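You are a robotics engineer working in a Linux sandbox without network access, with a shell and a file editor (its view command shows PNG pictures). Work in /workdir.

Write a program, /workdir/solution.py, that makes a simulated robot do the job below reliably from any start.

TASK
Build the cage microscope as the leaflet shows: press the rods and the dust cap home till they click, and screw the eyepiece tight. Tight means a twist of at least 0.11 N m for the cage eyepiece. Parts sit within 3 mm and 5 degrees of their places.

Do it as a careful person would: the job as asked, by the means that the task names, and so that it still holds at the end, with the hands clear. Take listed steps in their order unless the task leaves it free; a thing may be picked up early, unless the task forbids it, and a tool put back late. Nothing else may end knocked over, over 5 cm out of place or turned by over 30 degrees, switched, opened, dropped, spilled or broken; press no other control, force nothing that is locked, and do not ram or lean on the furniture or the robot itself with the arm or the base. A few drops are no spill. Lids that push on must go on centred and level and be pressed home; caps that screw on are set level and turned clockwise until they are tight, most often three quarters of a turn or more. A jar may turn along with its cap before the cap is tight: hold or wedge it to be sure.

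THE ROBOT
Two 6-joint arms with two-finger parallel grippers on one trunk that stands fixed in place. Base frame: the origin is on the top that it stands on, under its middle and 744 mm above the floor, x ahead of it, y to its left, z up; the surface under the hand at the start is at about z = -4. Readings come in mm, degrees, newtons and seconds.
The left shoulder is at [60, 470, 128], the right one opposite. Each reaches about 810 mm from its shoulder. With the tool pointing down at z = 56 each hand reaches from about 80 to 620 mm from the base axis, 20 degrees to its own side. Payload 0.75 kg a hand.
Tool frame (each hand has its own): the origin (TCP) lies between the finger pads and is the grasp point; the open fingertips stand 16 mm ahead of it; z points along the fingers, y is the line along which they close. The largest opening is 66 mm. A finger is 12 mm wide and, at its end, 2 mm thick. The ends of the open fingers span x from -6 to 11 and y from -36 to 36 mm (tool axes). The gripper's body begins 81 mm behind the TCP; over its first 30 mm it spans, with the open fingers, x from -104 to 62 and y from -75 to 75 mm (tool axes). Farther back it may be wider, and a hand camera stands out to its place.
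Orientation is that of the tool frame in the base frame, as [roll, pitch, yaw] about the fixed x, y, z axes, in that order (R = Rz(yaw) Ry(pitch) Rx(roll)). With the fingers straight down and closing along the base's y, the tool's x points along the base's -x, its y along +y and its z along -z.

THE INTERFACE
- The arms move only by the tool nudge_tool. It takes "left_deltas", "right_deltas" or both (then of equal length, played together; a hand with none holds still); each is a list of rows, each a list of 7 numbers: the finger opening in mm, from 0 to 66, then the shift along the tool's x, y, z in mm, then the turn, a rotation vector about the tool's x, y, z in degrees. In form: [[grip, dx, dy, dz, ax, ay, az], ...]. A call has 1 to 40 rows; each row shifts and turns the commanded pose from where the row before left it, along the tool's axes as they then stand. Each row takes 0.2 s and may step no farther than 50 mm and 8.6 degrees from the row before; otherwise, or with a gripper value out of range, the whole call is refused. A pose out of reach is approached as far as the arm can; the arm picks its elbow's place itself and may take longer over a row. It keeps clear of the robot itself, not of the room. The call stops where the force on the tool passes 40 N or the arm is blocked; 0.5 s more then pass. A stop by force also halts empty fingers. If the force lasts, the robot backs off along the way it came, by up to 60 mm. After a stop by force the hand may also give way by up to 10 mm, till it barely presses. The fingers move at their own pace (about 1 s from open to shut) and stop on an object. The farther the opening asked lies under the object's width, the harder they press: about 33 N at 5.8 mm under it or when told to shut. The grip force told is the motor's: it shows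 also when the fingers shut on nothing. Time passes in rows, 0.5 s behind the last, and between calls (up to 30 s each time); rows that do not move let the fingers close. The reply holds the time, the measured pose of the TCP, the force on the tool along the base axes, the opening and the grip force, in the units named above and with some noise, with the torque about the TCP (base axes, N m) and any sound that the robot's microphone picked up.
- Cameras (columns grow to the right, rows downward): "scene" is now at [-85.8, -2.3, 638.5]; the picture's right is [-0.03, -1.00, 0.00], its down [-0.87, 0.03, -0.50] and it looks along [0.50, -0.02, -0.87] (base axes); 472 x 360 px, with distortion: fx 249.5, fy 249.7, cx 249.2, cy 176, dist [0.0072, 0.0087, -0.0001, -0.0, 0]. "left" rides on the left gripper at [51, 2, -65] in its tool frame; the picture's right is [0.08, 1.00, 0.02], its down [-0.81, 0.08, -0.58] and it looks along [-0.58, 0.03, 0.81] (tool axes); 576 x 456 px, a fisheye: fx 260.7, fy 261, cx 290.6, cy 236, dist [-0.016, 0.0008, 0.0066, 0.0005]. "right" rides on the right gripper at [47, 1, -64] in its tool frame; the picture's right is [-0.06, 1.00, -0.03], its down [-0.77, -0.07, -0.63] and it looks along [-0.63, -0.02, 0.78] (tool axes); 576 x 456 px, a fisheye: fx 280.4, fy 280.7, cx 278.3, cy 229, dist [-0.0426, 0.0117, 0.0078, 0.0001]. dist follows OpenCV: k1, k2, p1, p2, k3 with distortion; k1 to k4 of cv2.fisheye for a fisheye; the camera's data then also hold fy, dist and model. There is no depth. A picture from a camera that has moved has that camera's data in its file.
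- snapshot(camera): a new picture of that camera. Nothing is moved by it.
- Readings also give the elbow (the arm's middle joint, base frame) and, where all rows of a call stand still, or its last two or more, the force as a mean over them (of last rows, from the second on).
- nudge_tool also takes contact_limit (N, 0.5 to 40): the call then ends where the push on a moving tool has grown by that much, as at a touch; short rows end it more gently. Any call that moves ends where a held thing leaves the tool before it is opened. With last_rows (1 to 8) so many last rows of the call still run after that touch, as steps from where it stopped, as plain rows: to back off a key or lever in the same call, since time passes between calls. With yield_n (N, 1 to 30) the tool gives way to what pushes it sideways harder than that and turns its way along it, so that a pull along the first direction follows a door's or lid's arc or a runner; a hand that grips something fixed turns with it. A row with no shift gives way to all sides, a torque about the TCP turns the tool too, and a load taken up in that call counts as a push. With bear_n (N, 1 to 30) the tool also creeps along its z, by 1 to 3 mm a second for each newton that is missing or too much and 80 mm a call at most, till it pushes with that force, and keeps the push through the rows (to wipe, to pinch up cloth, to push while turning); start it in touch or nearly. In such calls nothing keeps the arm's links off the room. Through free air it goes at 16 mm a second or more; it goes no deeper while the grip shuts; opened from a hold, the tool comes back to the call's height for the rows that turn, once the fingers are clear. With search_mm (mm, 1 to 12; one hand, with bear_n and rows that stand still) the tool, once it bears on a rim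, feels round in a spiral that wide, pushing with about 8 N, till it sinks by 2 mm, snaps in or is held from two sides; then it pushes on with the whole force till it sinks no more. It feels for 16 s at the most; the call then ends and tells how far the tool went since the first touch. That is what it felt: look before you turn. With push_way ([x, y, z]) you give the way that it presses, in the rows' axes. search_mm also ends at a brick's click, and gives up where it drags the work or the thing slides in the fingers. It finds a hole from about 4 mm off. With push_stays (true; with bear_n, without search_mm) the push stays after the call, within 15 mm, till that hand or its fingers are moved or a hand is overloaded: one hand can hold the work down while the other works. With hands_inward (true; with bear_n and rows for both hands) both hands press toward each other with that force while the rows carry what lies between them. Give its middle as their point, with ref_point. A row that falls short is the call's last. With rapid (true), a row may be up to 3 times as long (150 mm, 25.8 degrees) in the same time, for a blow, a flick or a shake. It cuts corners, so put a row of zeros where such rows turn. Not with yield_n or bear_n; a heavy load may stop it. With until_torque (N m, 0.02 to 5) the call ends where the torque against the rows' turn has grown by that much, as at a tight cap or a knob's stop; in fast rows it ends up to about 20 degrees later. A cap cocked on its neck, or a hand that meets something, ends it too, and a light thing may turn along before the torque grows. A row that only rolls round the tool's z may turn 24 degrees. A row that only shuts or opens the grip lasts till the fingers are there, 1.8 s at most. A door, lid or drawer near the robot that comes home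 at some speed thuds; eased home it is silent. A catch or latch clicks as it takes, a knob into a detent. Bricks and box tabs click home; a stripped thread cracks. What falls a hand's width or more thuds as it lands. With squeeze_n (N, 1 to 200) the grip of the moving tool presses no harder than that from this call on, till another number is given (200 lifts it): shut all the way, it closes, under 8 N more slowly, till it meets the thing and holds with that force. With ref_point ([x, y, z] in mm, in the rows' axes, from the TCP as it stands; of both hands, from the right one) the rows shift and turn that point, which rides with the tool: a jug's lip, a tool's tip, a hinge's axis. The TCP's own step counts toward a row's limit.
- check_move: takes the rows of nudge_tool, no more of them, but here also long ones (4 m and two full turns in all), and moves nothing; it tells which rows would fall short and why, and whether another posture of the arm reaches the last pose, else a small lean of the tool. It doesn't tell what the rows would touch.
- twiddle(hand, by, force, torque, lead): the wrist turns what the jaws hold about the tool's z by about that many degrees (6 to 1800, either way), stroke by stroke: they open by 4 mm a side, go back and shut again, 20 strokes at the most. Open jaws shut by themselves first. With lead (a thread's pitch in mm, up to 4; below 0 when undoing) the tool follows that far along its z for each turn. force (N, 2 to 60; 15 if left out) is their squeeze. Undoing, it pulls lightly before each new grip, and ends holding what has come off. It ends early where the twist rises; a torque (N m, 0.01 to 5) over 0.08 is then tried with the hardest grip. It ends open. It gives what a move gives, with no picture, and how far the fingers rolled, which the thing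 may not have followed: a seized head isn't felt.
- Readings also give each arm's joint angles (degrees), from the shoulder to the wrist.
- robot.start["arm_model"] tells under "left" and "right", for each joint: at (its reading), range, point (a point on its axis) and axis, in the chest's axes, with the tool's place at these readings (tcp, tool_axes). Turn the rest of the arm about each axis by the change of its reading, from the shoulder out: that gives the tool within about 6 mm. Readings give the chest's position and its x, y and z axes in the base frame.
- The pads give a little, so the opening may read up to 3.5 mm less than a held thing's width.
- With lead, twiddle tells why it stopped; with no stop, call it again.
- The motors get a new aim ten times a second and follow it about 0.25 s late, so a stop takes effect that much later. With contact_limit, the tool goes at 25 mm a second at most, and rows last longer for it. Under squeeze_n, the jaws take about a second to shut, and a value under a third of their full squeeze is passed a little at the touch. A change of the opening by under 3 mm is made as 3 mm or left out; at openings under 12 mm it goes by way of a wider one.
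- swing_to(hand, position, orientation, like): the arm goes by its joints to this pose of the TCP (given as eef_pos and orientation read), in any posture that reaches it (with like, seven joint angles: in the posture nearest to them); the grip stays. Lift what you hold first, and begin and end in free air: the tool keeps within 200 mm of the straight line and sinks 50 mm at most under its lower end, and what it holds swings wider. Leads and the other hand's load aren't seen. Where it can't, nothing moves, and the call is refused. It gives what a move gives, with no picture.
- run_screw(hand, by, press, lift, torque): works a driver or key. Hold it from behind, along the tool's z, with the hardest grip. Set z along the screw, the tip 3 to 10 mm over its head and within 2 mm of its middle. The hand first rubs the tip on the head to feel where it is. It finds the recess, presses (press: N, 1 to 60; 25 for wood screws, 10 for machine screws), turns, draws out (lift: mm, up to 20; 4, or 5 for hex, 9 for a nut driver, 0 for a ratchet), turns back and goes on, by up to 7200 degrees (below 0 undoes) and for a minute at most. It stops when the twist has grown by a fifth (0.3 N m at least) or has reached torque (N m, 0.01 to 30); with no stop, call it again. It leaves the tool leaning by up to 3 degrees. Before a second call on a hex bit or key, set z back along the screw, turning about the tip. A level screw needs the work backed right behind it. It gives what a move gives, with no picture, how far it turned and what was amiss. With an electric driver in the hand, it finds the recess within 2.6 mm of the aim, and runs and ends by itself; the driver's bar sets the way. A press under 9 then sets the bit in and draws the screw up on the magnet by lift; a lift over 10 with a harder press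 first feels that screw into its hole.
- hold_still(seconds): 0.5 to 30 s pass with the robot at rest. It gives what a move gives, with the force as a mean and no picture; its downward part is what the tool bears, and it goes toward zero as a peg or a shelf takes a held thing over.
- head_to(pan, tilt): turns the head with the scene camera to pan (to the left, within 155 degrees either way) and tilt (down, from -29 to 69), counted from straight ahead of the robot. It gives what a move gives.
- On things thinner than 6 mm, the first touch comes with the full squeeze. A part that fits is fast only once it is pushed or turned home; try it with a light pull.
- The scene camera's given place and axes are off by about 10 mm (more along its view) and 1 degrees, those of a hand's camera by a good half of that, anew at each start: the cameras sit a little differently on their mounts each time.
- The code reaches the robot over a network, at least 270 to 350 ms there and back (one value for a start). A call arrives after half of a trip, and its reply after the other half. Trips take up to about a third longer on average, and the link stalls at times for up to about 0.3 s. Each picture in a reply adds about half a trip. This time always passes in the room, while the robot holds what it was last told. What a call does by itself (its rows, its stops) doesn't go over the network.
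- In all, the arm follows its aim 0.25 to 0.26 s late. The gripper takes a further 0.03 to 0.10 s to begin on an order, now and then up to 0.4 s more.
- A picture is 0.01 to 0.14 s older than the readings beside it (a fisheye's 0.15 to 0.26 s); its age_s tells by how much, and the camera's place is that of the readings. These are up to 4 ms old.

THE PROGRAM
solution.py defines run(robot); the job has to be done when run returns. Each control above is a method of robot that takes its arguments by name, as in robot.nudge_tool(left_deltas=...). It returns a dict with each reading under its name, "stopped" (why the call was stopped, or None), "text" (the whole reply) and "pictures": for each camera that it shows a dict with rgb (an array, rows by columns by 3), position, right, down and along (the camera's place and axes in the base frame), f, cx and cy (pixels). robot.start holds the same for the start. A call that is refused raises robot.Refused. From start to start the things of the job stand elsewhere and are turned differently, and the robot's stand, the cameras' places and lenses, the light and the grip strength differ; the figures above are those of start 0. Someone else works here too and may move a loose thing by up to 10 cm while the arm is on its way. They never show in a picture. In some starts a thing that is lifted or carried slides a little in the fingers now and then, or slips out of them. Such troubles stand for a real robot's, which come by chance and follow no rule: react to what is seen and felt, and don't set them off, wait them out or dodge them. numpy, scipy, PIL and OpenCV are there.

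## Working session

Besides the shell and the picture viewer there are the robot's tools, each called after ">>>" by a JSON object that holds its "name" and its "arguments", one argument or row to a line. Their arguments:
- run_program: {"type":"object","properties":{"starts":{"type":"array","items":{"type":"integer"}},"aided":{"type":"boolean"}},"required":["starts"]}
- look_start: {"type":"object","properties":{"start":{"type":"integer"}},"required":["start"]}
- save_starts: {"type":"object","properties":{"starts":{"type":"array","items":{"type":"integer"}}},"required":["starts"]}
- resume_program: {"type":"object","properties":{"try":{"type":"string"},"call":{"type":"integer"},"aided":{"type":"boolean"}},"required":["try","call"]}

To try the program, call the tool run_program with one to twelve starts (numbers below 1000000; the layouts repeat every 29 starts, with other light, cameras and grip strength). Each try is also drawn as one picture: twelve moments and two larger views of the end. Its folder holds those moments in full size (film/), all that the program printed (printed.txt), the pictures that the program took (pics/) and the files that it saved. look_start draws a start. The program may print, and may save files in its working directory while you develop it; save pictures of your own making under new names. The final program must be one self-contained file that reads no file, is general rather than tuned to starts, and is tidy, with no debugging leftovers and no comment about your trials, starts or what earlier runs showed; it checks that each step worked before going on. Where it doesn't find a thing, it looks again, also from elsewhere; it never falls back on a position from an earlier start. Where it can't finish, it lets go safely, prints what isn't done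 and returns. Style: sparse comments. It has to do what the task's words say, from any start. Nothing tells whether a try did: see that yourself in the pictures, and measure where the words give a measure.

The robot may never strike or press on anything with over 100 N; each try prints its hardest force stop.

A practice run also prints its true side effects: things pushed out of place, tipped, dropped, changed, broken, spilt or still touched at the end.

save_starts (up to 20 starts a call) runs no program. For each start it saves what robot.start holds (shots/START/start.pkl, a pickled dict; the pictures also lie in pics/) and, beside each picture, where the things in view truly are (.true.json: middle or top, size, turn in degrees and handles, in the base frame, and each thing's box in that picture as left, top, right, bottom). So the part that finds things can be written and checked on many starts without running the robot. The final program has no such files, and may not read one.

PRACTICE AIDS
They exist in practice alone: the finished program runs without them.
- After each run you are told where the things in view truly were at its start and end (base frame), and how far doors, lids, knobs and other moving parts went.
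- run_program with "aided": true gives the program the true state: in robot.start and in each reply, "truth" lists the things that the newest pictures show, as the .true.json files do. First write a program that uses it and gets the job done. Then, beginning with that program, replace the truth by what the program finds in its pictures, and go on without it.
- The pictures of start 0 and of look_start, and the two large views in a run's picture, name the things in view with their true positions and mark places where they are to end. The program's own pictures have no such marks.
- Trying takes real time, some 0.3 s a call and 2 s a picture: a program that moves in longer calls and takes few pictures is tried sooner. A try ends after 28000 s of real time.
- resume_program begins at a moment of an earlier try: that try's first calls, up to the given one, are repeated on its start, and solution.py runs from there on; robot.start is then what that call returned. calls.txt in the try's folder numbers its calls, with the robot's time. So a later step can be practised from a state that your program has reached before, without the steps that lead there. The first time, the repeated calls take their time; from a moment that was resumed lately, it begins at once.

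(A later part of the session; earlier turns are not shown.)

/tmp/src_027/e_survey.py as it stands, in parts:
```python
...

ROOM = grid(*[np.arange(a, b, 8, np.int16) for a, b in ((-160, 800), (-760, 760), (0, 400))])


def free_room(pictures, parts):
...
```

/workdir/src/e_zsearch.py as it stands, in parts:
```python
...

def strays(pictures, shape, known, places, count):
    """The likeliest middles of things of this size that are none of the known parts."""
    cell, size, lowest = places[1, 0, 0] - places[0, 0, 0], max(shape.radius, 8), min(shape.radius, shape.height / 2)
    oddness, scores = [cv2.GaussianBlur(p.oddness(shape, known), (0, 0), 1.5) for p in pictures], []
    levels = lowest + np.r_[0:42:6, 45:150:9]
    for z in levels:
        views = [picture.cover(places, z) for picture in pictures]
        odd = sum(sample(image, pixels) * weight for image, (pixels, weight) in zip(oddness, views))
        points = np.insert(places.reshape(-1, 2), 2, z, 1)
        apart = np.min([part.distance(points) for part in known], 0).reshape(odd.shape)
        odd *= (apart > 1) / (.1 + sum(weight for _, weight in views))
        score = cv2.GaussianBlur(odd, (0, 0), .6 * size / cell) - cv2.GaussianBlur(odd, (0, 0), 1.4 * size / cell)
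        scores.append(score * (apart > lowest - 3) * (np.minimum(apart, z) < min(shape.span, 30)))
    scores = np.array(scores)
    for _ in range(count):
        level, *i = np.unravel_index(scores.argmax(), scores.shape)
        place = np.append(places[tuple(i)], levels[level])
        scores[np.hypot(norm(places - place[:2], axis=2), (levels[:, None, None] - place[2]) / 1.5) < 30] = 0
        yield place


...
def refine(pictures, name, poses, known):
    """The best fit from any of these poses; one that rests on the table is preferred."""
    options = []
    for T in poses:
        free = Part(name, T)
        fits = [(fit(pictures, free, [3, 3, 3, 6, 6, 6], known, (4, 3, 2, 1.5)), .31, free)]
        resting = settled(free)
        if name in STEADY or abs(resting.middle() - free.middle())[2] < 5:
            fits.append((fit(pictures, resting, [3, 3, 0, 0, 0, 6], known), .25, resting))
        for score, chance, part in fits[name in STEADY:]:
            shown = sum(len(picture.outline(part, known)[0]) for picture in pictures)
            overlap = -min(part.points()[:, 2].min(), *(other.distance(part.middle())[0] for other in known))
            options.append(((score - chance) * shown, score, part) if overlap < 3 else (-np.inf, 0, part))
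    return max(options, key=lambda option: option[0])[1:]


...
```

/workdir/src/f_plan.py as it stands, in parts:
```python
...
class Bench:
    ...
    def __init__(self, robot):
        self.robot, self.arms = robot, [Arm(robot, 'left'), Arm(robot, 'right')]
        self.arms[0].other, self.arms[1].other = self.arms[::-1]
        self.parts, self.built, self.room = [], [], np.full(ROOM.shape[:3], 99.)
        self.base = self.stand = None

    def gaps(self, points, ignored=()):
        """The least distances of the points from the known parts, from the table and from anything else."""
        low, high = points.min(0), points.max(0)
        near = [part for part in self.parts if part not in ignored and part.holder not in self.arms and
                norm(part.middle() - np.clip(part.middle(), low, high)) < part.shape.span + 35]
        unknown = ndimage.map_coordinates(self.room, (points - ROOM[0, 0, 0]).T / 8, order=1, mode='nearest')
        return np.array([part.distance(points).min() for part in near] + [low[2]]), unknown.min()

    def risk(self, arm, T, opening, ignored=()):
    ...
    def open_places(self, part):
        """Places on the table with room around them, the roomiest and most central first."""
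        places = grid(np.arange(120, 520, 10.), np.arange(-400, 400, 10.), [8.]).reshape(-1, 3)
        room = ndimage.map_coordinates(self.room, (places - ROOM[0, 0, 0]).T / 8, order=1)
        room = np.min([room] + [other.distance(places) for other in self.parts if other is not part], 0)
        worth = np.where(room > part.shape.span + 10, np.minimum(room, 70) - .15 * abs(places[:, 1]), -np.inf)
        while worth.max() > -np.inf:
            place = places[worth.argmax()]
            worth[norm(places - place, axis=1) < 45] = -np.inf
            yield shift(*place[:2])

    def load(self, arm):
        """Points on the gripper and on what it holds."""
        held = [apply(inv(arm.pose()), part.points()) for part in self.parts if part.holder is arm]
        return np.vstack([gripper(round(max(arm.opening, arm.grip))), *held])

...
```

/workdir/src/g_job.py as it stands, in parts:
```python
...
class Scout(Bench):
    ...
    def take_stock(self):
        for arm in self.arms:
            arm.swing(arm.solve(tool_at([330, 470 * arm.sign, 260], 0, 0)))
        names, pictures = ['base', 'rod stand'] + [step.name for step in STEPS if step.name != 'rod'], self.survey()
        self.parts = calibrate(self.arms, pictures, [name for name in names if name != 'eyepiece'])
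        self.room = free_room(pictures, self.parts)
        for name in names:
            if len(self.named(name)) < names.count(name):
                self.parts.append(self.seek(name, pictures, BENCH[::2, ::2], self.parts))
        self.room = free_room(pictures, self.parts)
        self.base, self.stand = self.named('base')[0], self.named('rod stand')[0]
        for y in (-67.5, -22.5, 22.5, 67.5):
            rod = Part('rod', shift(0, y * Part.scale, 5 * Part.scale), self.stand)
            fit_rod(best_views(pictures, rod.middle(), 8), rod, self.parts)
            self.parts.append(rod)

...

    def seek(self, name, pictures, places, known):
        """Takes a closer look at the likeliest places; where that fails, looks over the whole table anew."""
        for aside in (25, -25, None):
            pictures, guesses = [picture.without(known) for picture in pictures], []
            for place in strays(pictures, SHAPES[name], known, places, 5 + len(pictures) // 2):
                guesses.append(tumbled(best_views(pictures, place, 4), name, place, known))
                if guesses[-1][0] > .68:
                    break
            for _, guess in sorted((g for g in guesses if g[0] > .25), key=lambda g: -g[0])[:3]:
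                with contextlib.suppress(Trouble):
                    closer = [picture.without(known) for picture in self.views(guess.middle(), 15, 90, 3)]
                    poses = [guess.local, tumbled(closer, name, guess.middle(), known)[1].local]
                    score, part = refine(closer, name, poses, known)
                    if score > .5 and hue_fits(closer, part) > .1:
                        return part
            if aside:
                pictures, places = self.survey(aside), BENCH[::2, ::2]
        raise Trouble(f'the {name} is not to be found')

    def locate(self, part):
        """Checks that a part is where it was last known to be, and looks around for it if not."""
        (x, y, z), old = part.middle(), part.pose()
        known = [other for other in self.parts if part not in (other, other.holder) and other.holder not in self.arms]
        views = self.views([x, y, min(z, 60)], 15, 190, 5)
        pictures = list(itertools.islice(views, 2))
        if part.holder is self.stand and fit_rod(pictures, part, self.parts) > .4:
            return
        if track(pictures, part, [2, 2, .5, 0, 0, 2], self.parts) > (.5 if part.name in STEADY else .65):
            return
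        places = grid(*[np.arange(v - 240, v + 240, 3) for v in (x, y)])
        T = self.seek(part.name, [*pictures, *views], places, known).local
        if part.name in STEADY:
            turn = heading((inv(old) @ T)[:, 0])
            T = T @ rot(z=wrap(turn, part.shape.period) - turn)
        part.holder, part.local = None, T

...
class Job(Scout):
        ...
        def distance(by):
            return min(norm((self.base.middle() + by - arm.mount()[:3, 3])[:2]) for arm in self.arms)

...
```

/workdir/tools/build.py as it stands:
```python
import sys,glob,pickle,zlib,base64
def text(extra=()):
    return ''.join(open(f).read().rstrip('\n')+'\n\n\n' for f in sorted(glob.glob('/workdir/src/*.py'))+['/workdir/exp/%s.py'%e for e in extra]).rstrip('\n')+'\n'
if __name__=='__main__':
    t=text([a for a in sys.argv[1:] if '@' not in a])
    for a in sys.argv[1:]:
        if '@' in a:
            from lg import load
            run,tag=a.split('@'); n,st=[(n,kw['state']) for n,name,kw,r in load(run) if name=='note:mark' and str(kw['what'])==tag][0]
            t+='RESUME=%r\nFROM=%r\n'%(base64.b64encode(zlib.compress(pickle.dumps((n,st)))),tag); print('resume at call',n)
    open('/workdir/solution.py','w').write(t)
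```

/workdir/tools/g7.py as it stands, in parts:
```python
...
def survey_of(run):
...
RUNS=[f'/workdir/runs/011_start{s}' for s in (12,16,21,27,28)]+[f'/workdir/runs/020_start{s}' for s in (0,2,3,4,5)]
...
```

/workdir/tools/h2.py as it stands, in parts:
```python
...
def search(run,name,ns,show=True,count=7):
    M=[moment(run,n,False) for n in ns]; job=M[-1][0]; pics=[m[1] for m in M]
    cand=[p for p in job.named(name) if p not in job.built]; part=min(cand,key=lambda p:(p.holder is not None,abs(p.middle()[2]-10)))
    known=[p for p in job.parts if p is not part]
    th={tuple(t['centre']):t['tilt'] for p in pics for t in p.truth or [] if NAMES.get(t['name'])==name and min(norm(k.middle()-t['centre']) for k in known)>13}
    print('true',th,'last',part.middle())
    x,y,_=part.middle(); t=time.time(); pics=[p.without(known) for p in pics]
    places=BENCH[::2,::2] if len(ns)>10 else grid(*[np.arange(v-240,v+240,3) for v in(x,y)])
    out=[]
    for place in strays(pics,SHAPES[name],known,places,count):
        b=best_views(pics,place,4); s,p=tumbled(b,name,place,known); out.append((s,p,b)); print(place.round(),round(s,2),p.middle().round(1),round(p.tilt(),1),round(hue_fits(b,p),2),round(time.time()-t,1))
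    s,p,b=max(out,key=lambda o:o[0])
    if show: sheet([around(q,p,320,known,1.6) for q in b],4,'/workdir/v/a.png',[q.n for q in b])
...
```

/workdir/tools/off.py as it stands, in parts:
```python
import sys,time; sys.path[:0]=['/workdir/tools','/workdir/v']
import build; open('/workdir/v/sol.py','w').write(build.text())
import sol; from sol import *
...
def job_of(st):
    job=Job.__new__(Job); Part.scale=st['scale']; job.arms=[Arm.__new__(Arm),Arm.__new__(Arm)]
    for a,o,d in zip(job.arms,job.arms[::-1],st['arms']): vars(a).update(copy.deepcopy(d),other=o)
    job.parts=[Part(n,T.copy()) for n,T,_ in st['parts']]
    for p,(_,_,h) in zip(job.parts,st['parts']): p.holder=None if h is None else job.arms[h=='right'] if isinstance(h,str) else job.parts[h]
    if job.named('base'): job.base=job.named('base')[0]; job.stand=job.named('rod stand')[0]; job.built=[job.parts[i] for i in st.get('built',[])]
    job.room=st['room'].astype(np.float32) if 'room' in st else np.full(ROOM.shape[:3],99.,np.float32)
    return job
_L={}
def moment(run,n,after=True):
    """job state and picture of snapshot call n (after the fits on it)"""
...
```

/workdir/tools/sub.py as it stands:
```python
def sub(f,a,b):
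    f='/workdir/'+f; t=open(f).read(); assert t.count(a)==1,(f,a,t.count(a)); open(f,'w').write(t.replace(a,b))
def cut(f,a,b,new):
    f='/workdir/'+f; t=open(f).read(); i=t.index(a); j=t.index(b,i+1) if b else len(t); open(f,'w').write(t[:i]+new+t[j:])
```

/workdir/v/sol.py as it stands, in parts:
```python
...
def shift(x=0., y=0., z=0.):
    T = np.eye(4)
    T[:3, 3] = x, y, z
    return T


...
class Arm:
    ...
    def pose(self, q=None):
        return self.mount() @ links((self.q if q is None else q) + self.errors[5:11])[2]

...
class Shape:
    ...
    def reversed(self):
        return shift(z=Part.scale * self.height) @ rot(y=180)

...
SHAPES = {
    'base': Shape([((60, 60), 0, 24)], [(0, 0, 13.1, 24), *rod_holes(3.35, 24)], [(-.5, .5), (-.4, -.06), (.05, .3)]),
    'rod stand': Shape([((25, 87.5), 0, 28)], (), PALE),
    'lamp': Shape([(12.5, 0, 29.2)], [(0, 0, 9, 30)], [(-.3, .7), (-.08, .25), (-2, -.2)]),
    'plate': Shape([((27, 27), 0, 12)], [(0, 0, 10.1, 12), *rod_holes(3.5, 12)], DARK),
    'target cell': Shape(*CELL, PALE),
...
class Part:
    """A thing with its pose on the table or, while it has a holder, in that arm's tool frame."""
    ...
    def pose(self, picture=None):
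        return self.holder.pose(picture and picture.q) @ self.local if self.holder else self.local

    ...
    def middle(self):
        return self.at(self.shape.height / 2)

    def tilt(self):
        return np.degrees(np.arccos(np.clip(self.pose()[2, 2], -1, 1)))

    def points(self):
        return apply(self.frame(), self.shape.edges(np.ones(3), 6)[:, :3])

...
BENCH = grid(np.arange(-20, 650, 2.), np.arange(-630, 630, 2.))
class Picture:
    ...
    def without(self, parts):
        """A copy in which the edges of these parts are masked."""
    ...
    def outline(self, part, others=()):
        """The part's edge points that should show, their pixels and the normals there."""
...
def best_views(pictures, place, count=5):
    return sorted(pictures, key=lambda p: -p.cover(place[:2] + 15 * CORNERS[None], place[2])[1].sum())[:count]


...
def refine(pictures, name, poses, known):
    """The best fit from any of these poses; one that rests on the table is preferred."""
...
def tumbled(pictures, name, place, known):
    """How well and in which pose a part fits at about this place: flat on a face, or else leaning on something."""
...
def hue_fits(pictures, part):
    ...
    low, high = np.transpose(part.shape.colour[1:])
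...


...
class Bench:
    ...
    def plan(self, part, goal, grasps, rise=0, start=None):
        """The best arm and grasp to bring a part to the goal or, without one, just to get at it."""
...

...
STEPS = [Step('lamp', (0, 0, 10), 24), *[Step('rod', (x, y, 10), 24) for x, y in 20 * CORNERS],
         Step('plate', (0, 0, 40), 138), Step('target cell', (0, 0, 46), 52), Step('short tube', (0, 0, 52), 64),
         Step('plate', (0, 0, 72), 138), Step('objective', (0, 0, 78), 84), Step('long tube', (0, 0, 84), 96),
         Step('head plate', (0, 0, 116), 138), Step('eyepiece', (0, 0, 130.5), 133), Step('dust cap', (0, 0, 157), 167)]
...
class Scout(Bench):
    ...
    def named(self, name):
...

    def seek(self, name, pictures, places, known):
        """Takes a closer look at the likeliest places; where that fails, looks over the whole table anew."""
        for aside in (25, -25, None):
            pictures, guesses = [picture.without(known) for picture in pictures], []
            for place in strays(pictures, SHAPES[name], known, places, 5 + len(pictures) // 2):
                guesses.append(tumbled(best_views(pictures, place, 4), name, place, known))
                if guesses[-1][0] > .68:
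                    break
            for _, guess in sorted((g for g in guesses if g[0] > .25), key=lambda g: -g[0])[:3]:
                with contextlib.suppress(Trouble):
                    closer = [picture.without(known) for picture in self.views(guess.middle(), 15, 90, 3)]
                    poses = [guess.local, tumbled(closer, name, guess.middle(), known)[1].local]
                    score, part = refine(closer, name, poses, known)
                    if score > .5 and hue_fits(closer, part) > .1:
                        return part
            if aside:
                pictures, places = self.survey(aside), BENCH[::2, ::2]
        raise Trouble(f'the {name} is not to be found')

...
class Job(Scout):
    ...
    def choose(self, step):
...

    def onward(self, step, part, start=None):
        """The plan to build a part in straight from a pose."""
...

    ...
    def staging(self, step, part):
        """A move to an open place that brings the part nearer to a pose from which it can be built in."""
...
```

View /workdir/v/a.png

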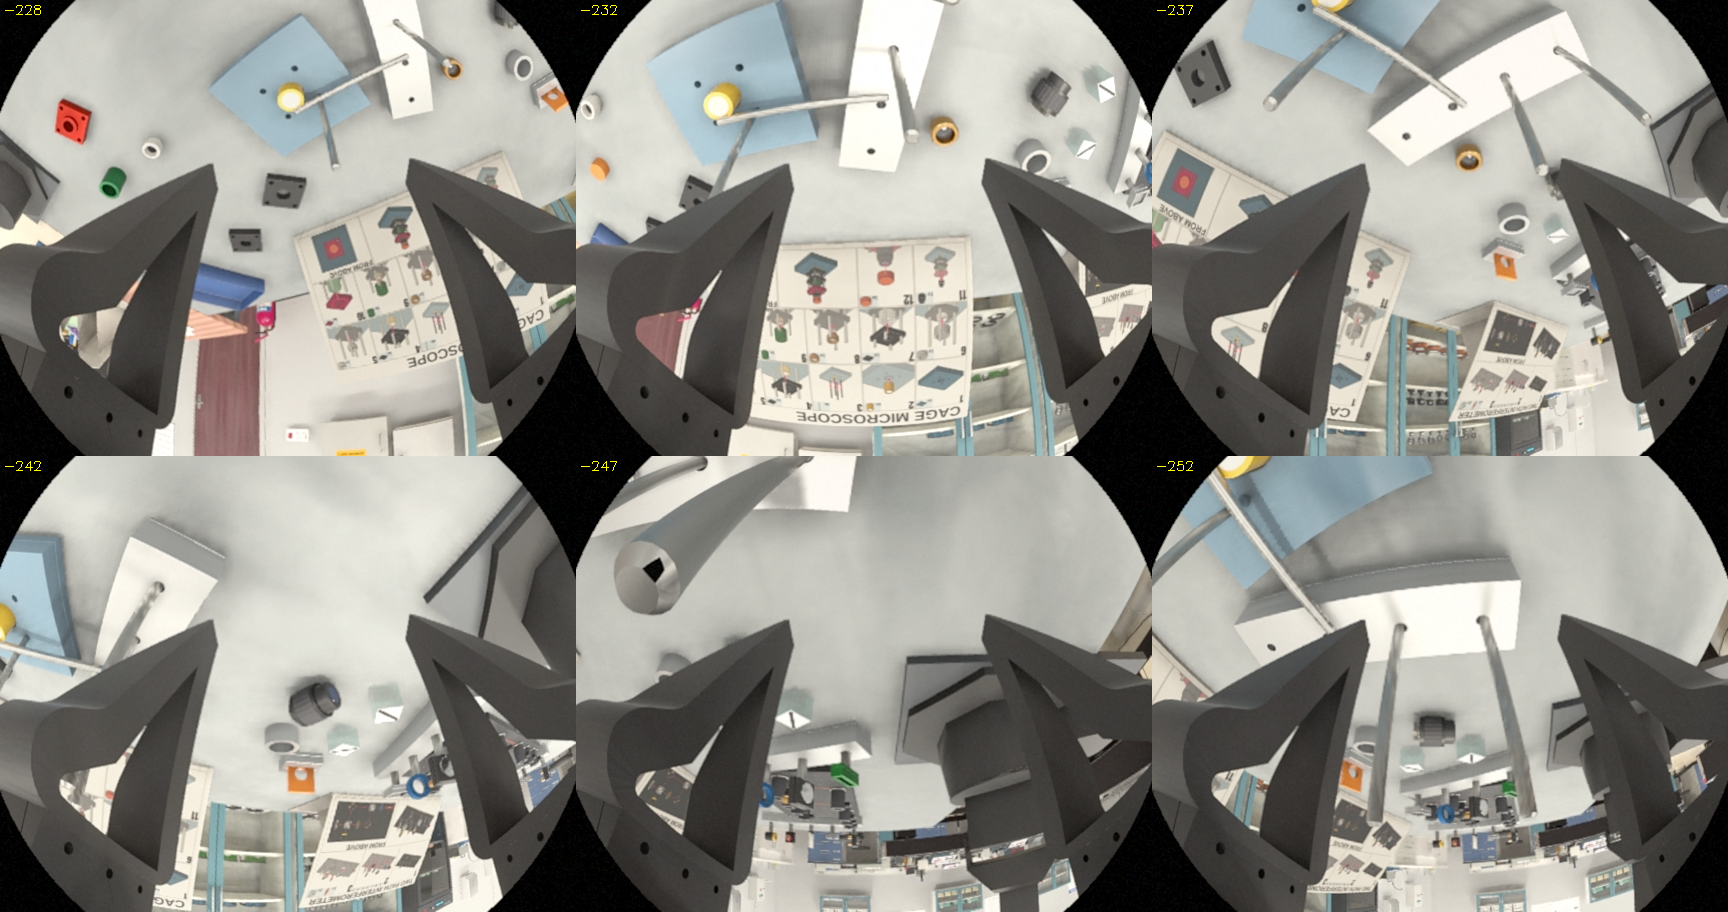

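```bash
cd /workdir/tools && cat > /tmp/ed.py <<'EOF'
from sub import *
f='src/e_zsearch.py'
sub(f,'''def strays(pictures, shape, known, places, count):
    """The likeliest middles of things of this size that are none of the known parts."""''','''def strays(pictures, shape, known, room, places, count):
    """The likeliest middles of things of this size that are neither known parts nor the clutter of the room."""''')
sub(f,'''        scores.append(score * (apart > lowest - 3) * (np.minimum(apart, z) < min(shape.span, 30)))
''','''        score *= np.where(clearance(room, points) > 0, 1, .3).reshape(odd.shape) / (1 + (z / 100) ** 2)
        scores.append(score * (apart > lowest - 3) * (np.minimum(apart, z) < min(shape.span, 30)))
''')
sub(f,'''            options.append(((score - chance) * shown, score, part) if overlap < 3 else (-np.inf, 0, part))
''','''            afloat = min(points[:, 2].min(), *(other.distance(points).min() for other in known))
            options.append(((score - chance) * shown, score, part) if max(overlap, afloat) < 4 else (-np.inf, 0, part))
''')
sub(f,'''            shown = sum(len(picture.outline(part, known)[0]) for picture in pictures)
            overlap = -min(part.points()[:, 2].min(), ''','''            points, shown = part.points(), sum(len(picture.outline(part, known)[0]) for picture in pictures)
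            overlap = -min(points[:, 2].min(), ''')
f='src/e_survey.py'
open('/workdir/'+f,'a').write('''

def clearance(room, points):
    return ndimage.map_coordinates(room, (points - ROOM[0, 0, 0]).T / 8, order=1, mode='nearest')
''')
sub(f,'''(0, 400))])
''','''(0, 400))])
EMPTY = np.full(ROOM.shape[:3], 99, np.int8)
''')
f='src/f_plan.py'
sub(f,'''        unknown = ndimage.map_coordinates(self.room, (points - ROOM[0, 0, 0]).T / 8, order=1, mode='nearest')
        return np.array([part.distance(points).min() for part in near] + [low[2]]), unknown.min()
''','''        return np.array([part.distance(points).min() for part in near] + [low[2]]), clearance(self.room, points).min()
''')
sub(f,'''        room = ndimage.map_coordinates(self.room, (places - ROOM[0, 0, 0]).T / 8, order=1)
        room = np.min([room] + [other.distance(places) for other in self.parts if other is not part], 0)
''','''        room = np.min([clearance(self.room, places), *(p.distance(places) for p in self.parts if p is not part)], 0)
''')
sub(f,"np.full(ROOM.shape[:3], 99.)","EMPTY")
f='src/g_job.py'
sub(f,"BENCH[::2, ::2], self.parts))","BENCH[::2, ::2], self.parts, EMPTY))")
sub(f,"def seek(self, name, pictures, places, known):","def seek(self, name, pictures, places, known, room):")
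sub(f,"known, places, 5 + len(pictures) // 2)","known, room, places, 14)")
sub(f,"[*pictures, *views], places, known)","[*pictures, *views], places, known, self.room)")
sub('tools/h2.py',"known,places,count):","known,room,places,count):")
sub('tools/h2.py',"    out=[]\n","    out=[]; room=[kw['state']['room'] for m,nm,kw,r in load(run) if nm=='note:mark'][0]\n")
EOF
python3 - < /tmp/ed.py; python3 h2.py /workdir/runs/027_start27 rod 228,232,242,247 10;  python3 h2.py /workdir/runs/027_start27 rod 228,232,237,252 6; python3 h2.py /workdir/runs/027_start23 rod 261,264,275,281 6; python3 h2.py /workdir/runs/027_start13 plate 525,532,500 4
```

```text
true {(304.0, 122.0, 31.0): 84} last [313.27 179.86   3.2 ]
[373.  15.   9.] 0.44 [382.9  68.6   3.2] 90.0 0.87 2.4
[373.  57.   3.] 0.46 [380.1  69.    3.2] 90.0 0.82 3.4
[286. 417.  21.] 0 [240.8 380.6  48.4] 59.7 1.0 4.3
[319. 141.  15.] 0.41 [320.8 124.8  13.8] 90.0 0.79 5.1
[367.  93.   3.] 0.32 [374.4  79.4   3.2] 90.0 0.75 6.2
[361. 174.  33.] 0 [376.2 108.1  10. ] 73.6 0.93 7.0
[316.  66.  27.] 0.75 [305.3 120.8  41.2] 89.4 0.82 7.9
[361. 417.  21.] 0.32 [313.3 462.5  15.4] 76.4 1.0 8.8
[292. 324.   9.] 0.29 [337.1 322.9   3.2] 90.0 1.0 9.9
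[310. 183.  33.] 0.78 [305.5 123.1  40.5] 84.1 0.89 10.8
true {(304.0, 122.0, 31.0): 84} last [313.27 179.86   3.2 ]
[358. 417.  27.] 0 [300.7 430.7  27.1] 89.3 1.0 2.2
[337. 141.   3.] 0.51 [304.4 105.8  45. ] 47.4 0.65 3.3
[316.  66.  27.] 0.7 [309.2 123.3  35.1] 86.3 0.8 4.3
[310. 183.  33.] 0.76 [308.6 121.2  37.1] 91.3 0.81 5.3
[361. 174.  33.] 0.39 [371.3 115.9  17. ] 84.2 0.99 6.2
[286. 417.  21.] 0 [345.3 463.5  17.3] 90.5 1.0 7.0
true {(269.0, 133.0, -6.0): 90} last [301.54  39.58   2.94]
[221. 145.   3.] 0.7 [272.2 128.4   2.9] 90.0 1.0 2.6
[323. 118.   3.] 0.7 [272.1 128.4   2.9] 90.0 1.0 3.9
[254. 136.   3.] 0.7 [272.2 128.4   2.9] 90.0 1.0 5.1
[287. 127.   3.] 0.68 [270.8 128.8   2.9] 90.0 1.0 6.4
[437. 277.  27.] 0.28 [378.  311.3  10.9] 81.5 0.84 7.2
[500. 109.   9.] 0.6 [502.7  49.    2.9] 90.0 1.0 8.4
true {(116.0, -26.0, 4.0): 0} last [315.79   0.29   5.95]
[115. -27.   6.] 0.85 [110.9 -26.6   6. ] 0.0 1.0 2.6
[ 85. -27.   6.] 0.23 [ 92.9 -24.4   6. ] 0.0 1.0 3.6
[142. -33.  24.] 0.36 [131.4 -28.7  26.8] 90.0 1.0 4.7
[538. -75.  24.] 0 [549.4 -79.6  40.9] 84.7 0.64 5.5
```

```bash
cd /workdir/tools && cat > h3.py <<'EOF'
# initial eyepiece search on cached surveys
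from g7 import *
runs=sys.argv[1:] or RUNS+[f'/workdir/runs/027_start{s}' for s in (1,13,23,26)]
for run in runs:
    A,pics,parts,th=survey_of(run); e=[t for t in th if t['name']=='cage eyepiece'][0]; c=np.array(e['centre']); t=time.time()
    pics=[p.without(parts) for p in pics]; out=[]
    for place in strays(pics,SHAPES['eyepiece'],parts,EMPTY,BENCH[::2,::2],14):
        s,p=tumbled(best_views(pics,place,4),'eyepiece',place,parts); out.append((round(float(s),2),round(norm(p.middle()-c)),round(p.tilt())))
        if s>.68: break
    print(run[-8:],len(parts),out,round(time.time()-t),flush=True)
EOF
timeout 570 python3 h3.py
```

```text
_start12 11 [(0.53, 6, 90), (0.14, 320, 90), (0.17, 329, 84), (0.18, 301, 90), (0.32, 577, 90), (0.35, 573, 90), (0.11, 672, 90), (0.26, 704, 90), (0.23, 185, 54), (0.31, 615, 98), (0.0, 285, 5), (0.27, 376, 90), (0.0, 286, 81), (0.1, 675, 90)] 27
_start16 12 [(0.34, 586, 90), (0.32, 560, 90), (0.15, 715, 0), (0.23, 338, 90), (0.0, 677, 179), (0.24, 329, 94), (0.26, 332, 90), (0.0, 571, 176), (0.48, 170, 180), (0.15, 161, 90), (0.16, 152, 90), (0.0, 222, 94), (0.17, 729, 90), (0.11, 232, 90)] 34
_start21 12 [(0.36, 477, 90), (0.19, 533, 90), (0.0, 124, 5), (0.28, 190, 90), (0.39, 495, 90), (0.24, 155, 112), (0.18, 629, 0), (0.0, 127, 168), (0.24, 210, 115), (0.0, 121, 6), (0.35, 106, 91), (0.18, 281, 125), (0.16, 172, 90), (0.24, 141, 90)] 36
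_start27 12 [(0.19, 195, 87), (0.0, 310, 4), (0.16, 280, 0), (0.15, 209, 90), (0.34, 90, 90), (0.19, 140, 180), (0.22, 138, 90), (0.21, 198, 90), (0.3, 68, 90), (0.12, 140, 90), (0.33, 139, 90), (0.18, 378, 90), (0.28, 739, 90), (0.25, 236, 90)] 34
_start28 12 [(0.2, 600, 90), (0.4, 379, 86), (0.18, 371, 90), (0.18, 484, 90), (0.19, 504, 180), (0.41, 34, 55), (0.32, 507, 96), (0.13, 234, 90), (0.23, 39, 138), (0.27, 443, 90), (0.0, 180, 5), (0.17, 255, 90), (0.0, 567, 91), (0.24, 409, 90)] 35
0_start0 11 [(0.58, 5, 90), (0.2, 321, 90), (0.18, 206, 90), (0.4, 276, 90), (0.33, 328, 90), (0.22, 328, 90), (0.0, 151, 2), (0.21, 473, 90), (0.14, 414, 180), (0.22, 222, 79), (0.11, 255, 153), (0.2, 331, 96), (0.07, 313, 90), (0.19, 506, 90)] 37
0_start2 11 [(0.5, 7, 90), (0.24, 136, 0), (0.3, 10, 90), (0.11, 109, 90), (0.32, 86, 90), (0.18, 98, 90), (0.18, 253, 0), (0.25, 298, 90), (0.24, 325, 90), (0.14, 371, 90), (0.18, 527, 90), (0.13, 122, 90), (0.21, 252, 90), (0.24, 373, 109)] 34
0_start3 12 [(0.29, 442, 0), (0.0, 191, 97), (0.22, 153, 18), (0.25, 504, 90), (0.0, 529, 93), (0.27, 235, 112), (0.41, 176, 0), (0.19, 164, 90), (0.04, 117, 90), (0.07, 131, 169), (0.24, 58, 0), (0.15, 559, 90), (0.22, 217, 90), (0.25, 272, 92)] 42
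0_start4 12 [(0.26, 38, 155), (0.31, 424, 90), (0.0, 199, 95), (0.15, 180, 96), (0.25, 534, 90), (0.28, 346, 90), (0.38, 264, 0), (0.39, 259, 0), (0.31, 491, 90), (0.3, 13, 180), (0.31, 202, 92), (0.0, 204, 177), (0.19, 94, 90), (0.22, 202, 90)] 41
0_start5 11 [(0.42, 10, 90), (0.32, 715, 90), (0.33, 753, 0), (0.2, 401, 90), (0.0, 838, 95), (0.19, 500, 76), (0.09, 515, 90), (0.23, 472, 58), (0.19, 1122, 90), (0.17, 862, 0), (0.15, 496, 90), (0.2, 554, 117), (0.14, 111, 90), (0.0, 734, 8)] 32
7_start1 11 [(0.53, 4, 90), (0.2, 185, 90), (0.13, 368, 90), (0.36, 574, 90), (0.29, 569, 90), (0.2, 270, 53), (0.12, 707, 90), (0.2, 348, 0), (0.13, 290, 90), (0.37, 282, 180), (0.3, 315, 90), (0.0, 677, 92), (0.11, 664, 90), (0.1, 261, 90)] 40
_start13 11 [(0.54, 6, 90), (0.18, 333, 168), (0.22, 354, 90), (0.33, 500, 90), (0.15, 585, 90), (0.2, 596, 3), (0.29, 214, 0), (0.21, 198, 90), (0.24, 325, 90), (0.0, 213, 177), (0.19, 125, 90), (0.0, 277, 9), (0.06, 300, 90), (0.0, 568, 90)] 28
```

```bash
cd /workdir/tools && cat > h4.py <<'EOF'
# planner dry run from the stock mark: h4.py RUN...
from off import *
for run in sys.argv[1:]:
    st=[kw['state'] for m,nm,kw,r in load(run) if nm=='note:mark' and str(kw['what'])=='0'][0]; job=job_of(st); out=[]; t=time.time()
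    for step in STEPS:
        part=job.choose(step); plan=job.onward(step,part); s=f'{plan.cost:.0f}'
        if plan.cost>12:
            d=job.staging(step,part); s+=f'/{d.cost:.0f}'
        out.append(step.name[:3]+' '+s)
        part.holder=job.base; part.local=shift(*Part.scale*np.array(step.seat)); job.built.append(part)
    print(run[-7:],*out,round(time.time()-t),flush=True)
EOF
timeout 570 python3 h4.py /workdir/runs/027_start*
```

```text
_start1 lam 4 rod 0 rod 0 rod 1 rod 1 pla 8 tar 8 sho 9 pla 6 obj 8 lon 7 hea 5 eye inf/7 dus 5 17
start12 lam 4 rod 0 rod 0 rod 1 rod 0 pla 6 tar 9 sho 11 pla 7 obj 9 lon 10 hea 5 eye 5 dus 5 14
start13 lam 3 rod 0 rod 0 rod 0 rod 1 pla 6 tar 9 sho 10 pla 6 obj 9 lon 9 hea 5 eye 5 dus 5 13
start16 lam 4 rod 0 rod 0 rod 0 rod 0 pla 7 tar 8 sho 11 pla 6 obj 8 lon 7 hea 8 eye 4 dus 7 13
_start2 lam 3 rod 0 rod 0 rod 0 rod 0 pla 7 tar 8 sho 10 pla 5 obj 8 lon 7 hea 5 eye 7 dus 5 12
start21 lam 4 rod 0 rod 0 rod 0 rod 0 pla 7 tar 8 sho 10 pla 8 obj 8 lon 8 hea 5 eye inf/9 dus 5 20
start23 lam 3 rod 0 rod 1 rod 1 rod 0 pla 7 tar 8 sho 10 pla 6 obj 9 lon 7 hea 6 eye 5 dus 6 16
start26 lam 3 rod 0 rod 0 rod 1 rod 0 pla 7 tar 8 sho 13/12 pla 7 obj 8 lon 8 hea 5 eye 18/11 dus 5 25
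start27 lam 5 rod 0 rod 0 rod 0 rod 0 pla 6 tar 7 sho 9 pla 5 obj 7 lon 6 hea 5 eye inf/7 dus 5 18
start28 lam inf/4 rod 0 rod 0 rod 0 rod 0 pla 7 tar 8 sho 9 pla inf/8 obj 9 lon 7 hea 4 eye 6 dus inf/6 21
```

```bash
cd /workdir/tools && sed -i "s/^    pics=\[p.without(parts)/    parts=[p for p in parts if p.name!='eyepiece']; pics=[p.without(parts)/; s/::2\],14)/::2],3)/" h3.py && (timeout 570 python3 h3.py > /tmp/h3.txt &) ; cat > h5.py <<'EOF'
# closer views of the eyepiece
from off import *
import off
for run in sys.argv[1:]:
    L=load(run); stock=[m for m,nm,kw,r in L if nm=='note:mark'][0]
    ns=[m for m,nm,kw,r in L if nm=='snapshot' and m<=stock][18:][-3:]; del L
    st=[kw['state'] for m,nm,kw,r in load(run) if nm=='note:mark'][0]
    pics=[moment(run,n,False)[1] for n in ns]; job=job_of(st); e=job.named('eyepiece')[0]; known=[p for p in job.parts if p.name not in('eyepiece','rod')]
    closer=[p.without(known) for p in pics]; t=time.time()
    s,p=tumbled(closer,'eyepiece',e.middle()+[2,-3,2],known); s2,p2=refine(closer,'eyepiece',[e.local@e.shape.reversed()],known)
    print(run[-7:],ns,round(s,2),p.middle()-e.middle(),round(p.pose()[:3,2]@e.pose()[:3,2],3),round(hue_fits(closer,p),2),'reversed',round(s2,2),round(time.time()-t),flush=True); off._L.clear()
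EOF
timeout 500 python3 h5.py /workdir/runs/027_start*; sleep 100; cat /tmp/h3.txt
```

```text
_start1 [71, 75] 0.51 [ 0.01 -0.02  0.  ] 1.0 1.0 reversed 0.24 1
start12 [72, 75] 0.77 [-0. -0.  0.] 1.0 0.97 reversed 0.5 1
start13 [73, 76] 0.58 [0.01 0.   0.  ] 1.0 1.0 reversed 0.28 1
start16 [72, 76] 0.69 [-0.  0. -0.] 1.0 1.0 reversed 0.3 1
_start2 [76, 79] 0.59 [-0.   -0.01  0.  ] 1.0 1.0 reversed 0.27 1
start21 [71, 75] 0.61 [-0.02 -0.05  0.  ] 1.0 1.0 reversed 0.25 1
start23 [71, 74] 0.72 [0.   0.01 0.  ] 1.0 1.0 reversed 0.32 1
start26 [70, 74] 0.48 [-0.01 -0.02  0.  ] 1.0 1.0 reversed 0.2 1
start27 [76, 79] 0.56 [-0.02 -0.   -0.  ] 1.0 1.0 reversed 0.27 1
start28 [73, 76] 0.6 [ 0.02 -0.    0.  ] 1.0 1.0 reversed 0.2 1Traceback (most recent call last):
  File "/workdir/tools/h3.py", line 5, in <module>
    A,pics,parts,th=survey_of(run); e=[t for t in th if t['name']=='cage eyepiece'][0]; c=np.array(e['centre']); t=time.time()
                    ~~~~~~~~~^^^^^
  File "/workdir/tools/g7.py", line 4, in survey_of
    f='/workdir/v/S_'+os.path.basename(run)+'.pkl'; arms=arms_of(run); S=[s for s in snaps(run) if s['h']!='scene'][:18]
                                                         ~~~~~~~^^^^^
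  File "/workdir/tools/off.py", line 10, in arms_of
    f=Fake(load(run)[0][3]); return {h:Arm(f,h) for h in ('left','right')}
                                       ^^^
NameError: name 'Arm' is not defined
```

```bash
cd /workdir/tools && cat > /tmp/ed.py <<'EOF'
from sub import *
f='src/g_job.py'
sub(f,'''looks over the whole table anew."""
''','''looks over the whole table anew."""
        enough = {'rod': .6, 'eyepiece': .4}.get(name, .5)
''')
sub(f,"if guesses[-1][0] > .68:","if guesses[-1][0] > enough + .1:")
sub(f,"if score > .5 and hue_fits","if score > enough and hue_fits")
sub('tools/off.py',"import build; open('/workdir/v/sol.py','w').write(build.text())","import build,os; open('/workdir/v/sol%d.tmp'%os.getpid(),'w').write(build.text()); os.rename('/workdir/v/sol%d.tmp'%os.getpid(),'/workdir/v/sol.py')")
EOF
python3 - < /tmp/ed.py; timeout 560 python3 h3.py; python3 build.py dev e8
```

```text
_start12 11 [(0.53, 6, 90), (0.14, 320, 90), (0.17, 329, 84)] 11
_start16 11 [(0.44, 5, 90), (0.34, 586, 90), (0.32, 560, 90)] 7
_start21 11 [(0.47, 8, 90), (0.36, 477, 90), (0.19, 533, 90)] 7
_start27 11 [(0.48, 9, 90), (0.19, 195, 87), (0.0, 310, 4)] 9
_start28 11 [(0.42, 9, 90), (0.2, 600, 90), (0.4, 379, 86)] 7
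0_start0 11 [(0.58, 5, 90), (0.2, 321, 90), (0.18, 206, 90)] 10
0_start2 11 [(0.5, 7, 90), (0.24, 136, 0), (0.3, 10, 90)] 7
0_start3 11 [(0.46, 8, 90), (0.29, 442, 0), (0.0, 191, 97)] 7
0_start4 11 [(0.49, 9, 90), (0.51, 9, 90), (0.31, 424, 90)] 10
0_start5 11 [(0.42, 10, 90), (0.32, 715, 90), (0.33, 753, 0)] 7
7_start1 11 [(0.53, 4, 90), (0.2, 185, 90), (0.13, 368, 90)] 12
_start13 11 [(0.54, 6, 90), (0.18, 333, 168), (0.22, 354, 90)] 9
_start23 11 [(0.5, 9, 90), (0.12, 203, 90), (0.12, 216, 90)] 12
_start26 11 [(0.46, 8, 90), (0.2, 610, 90), (0.0, 729, 96)] 7
```

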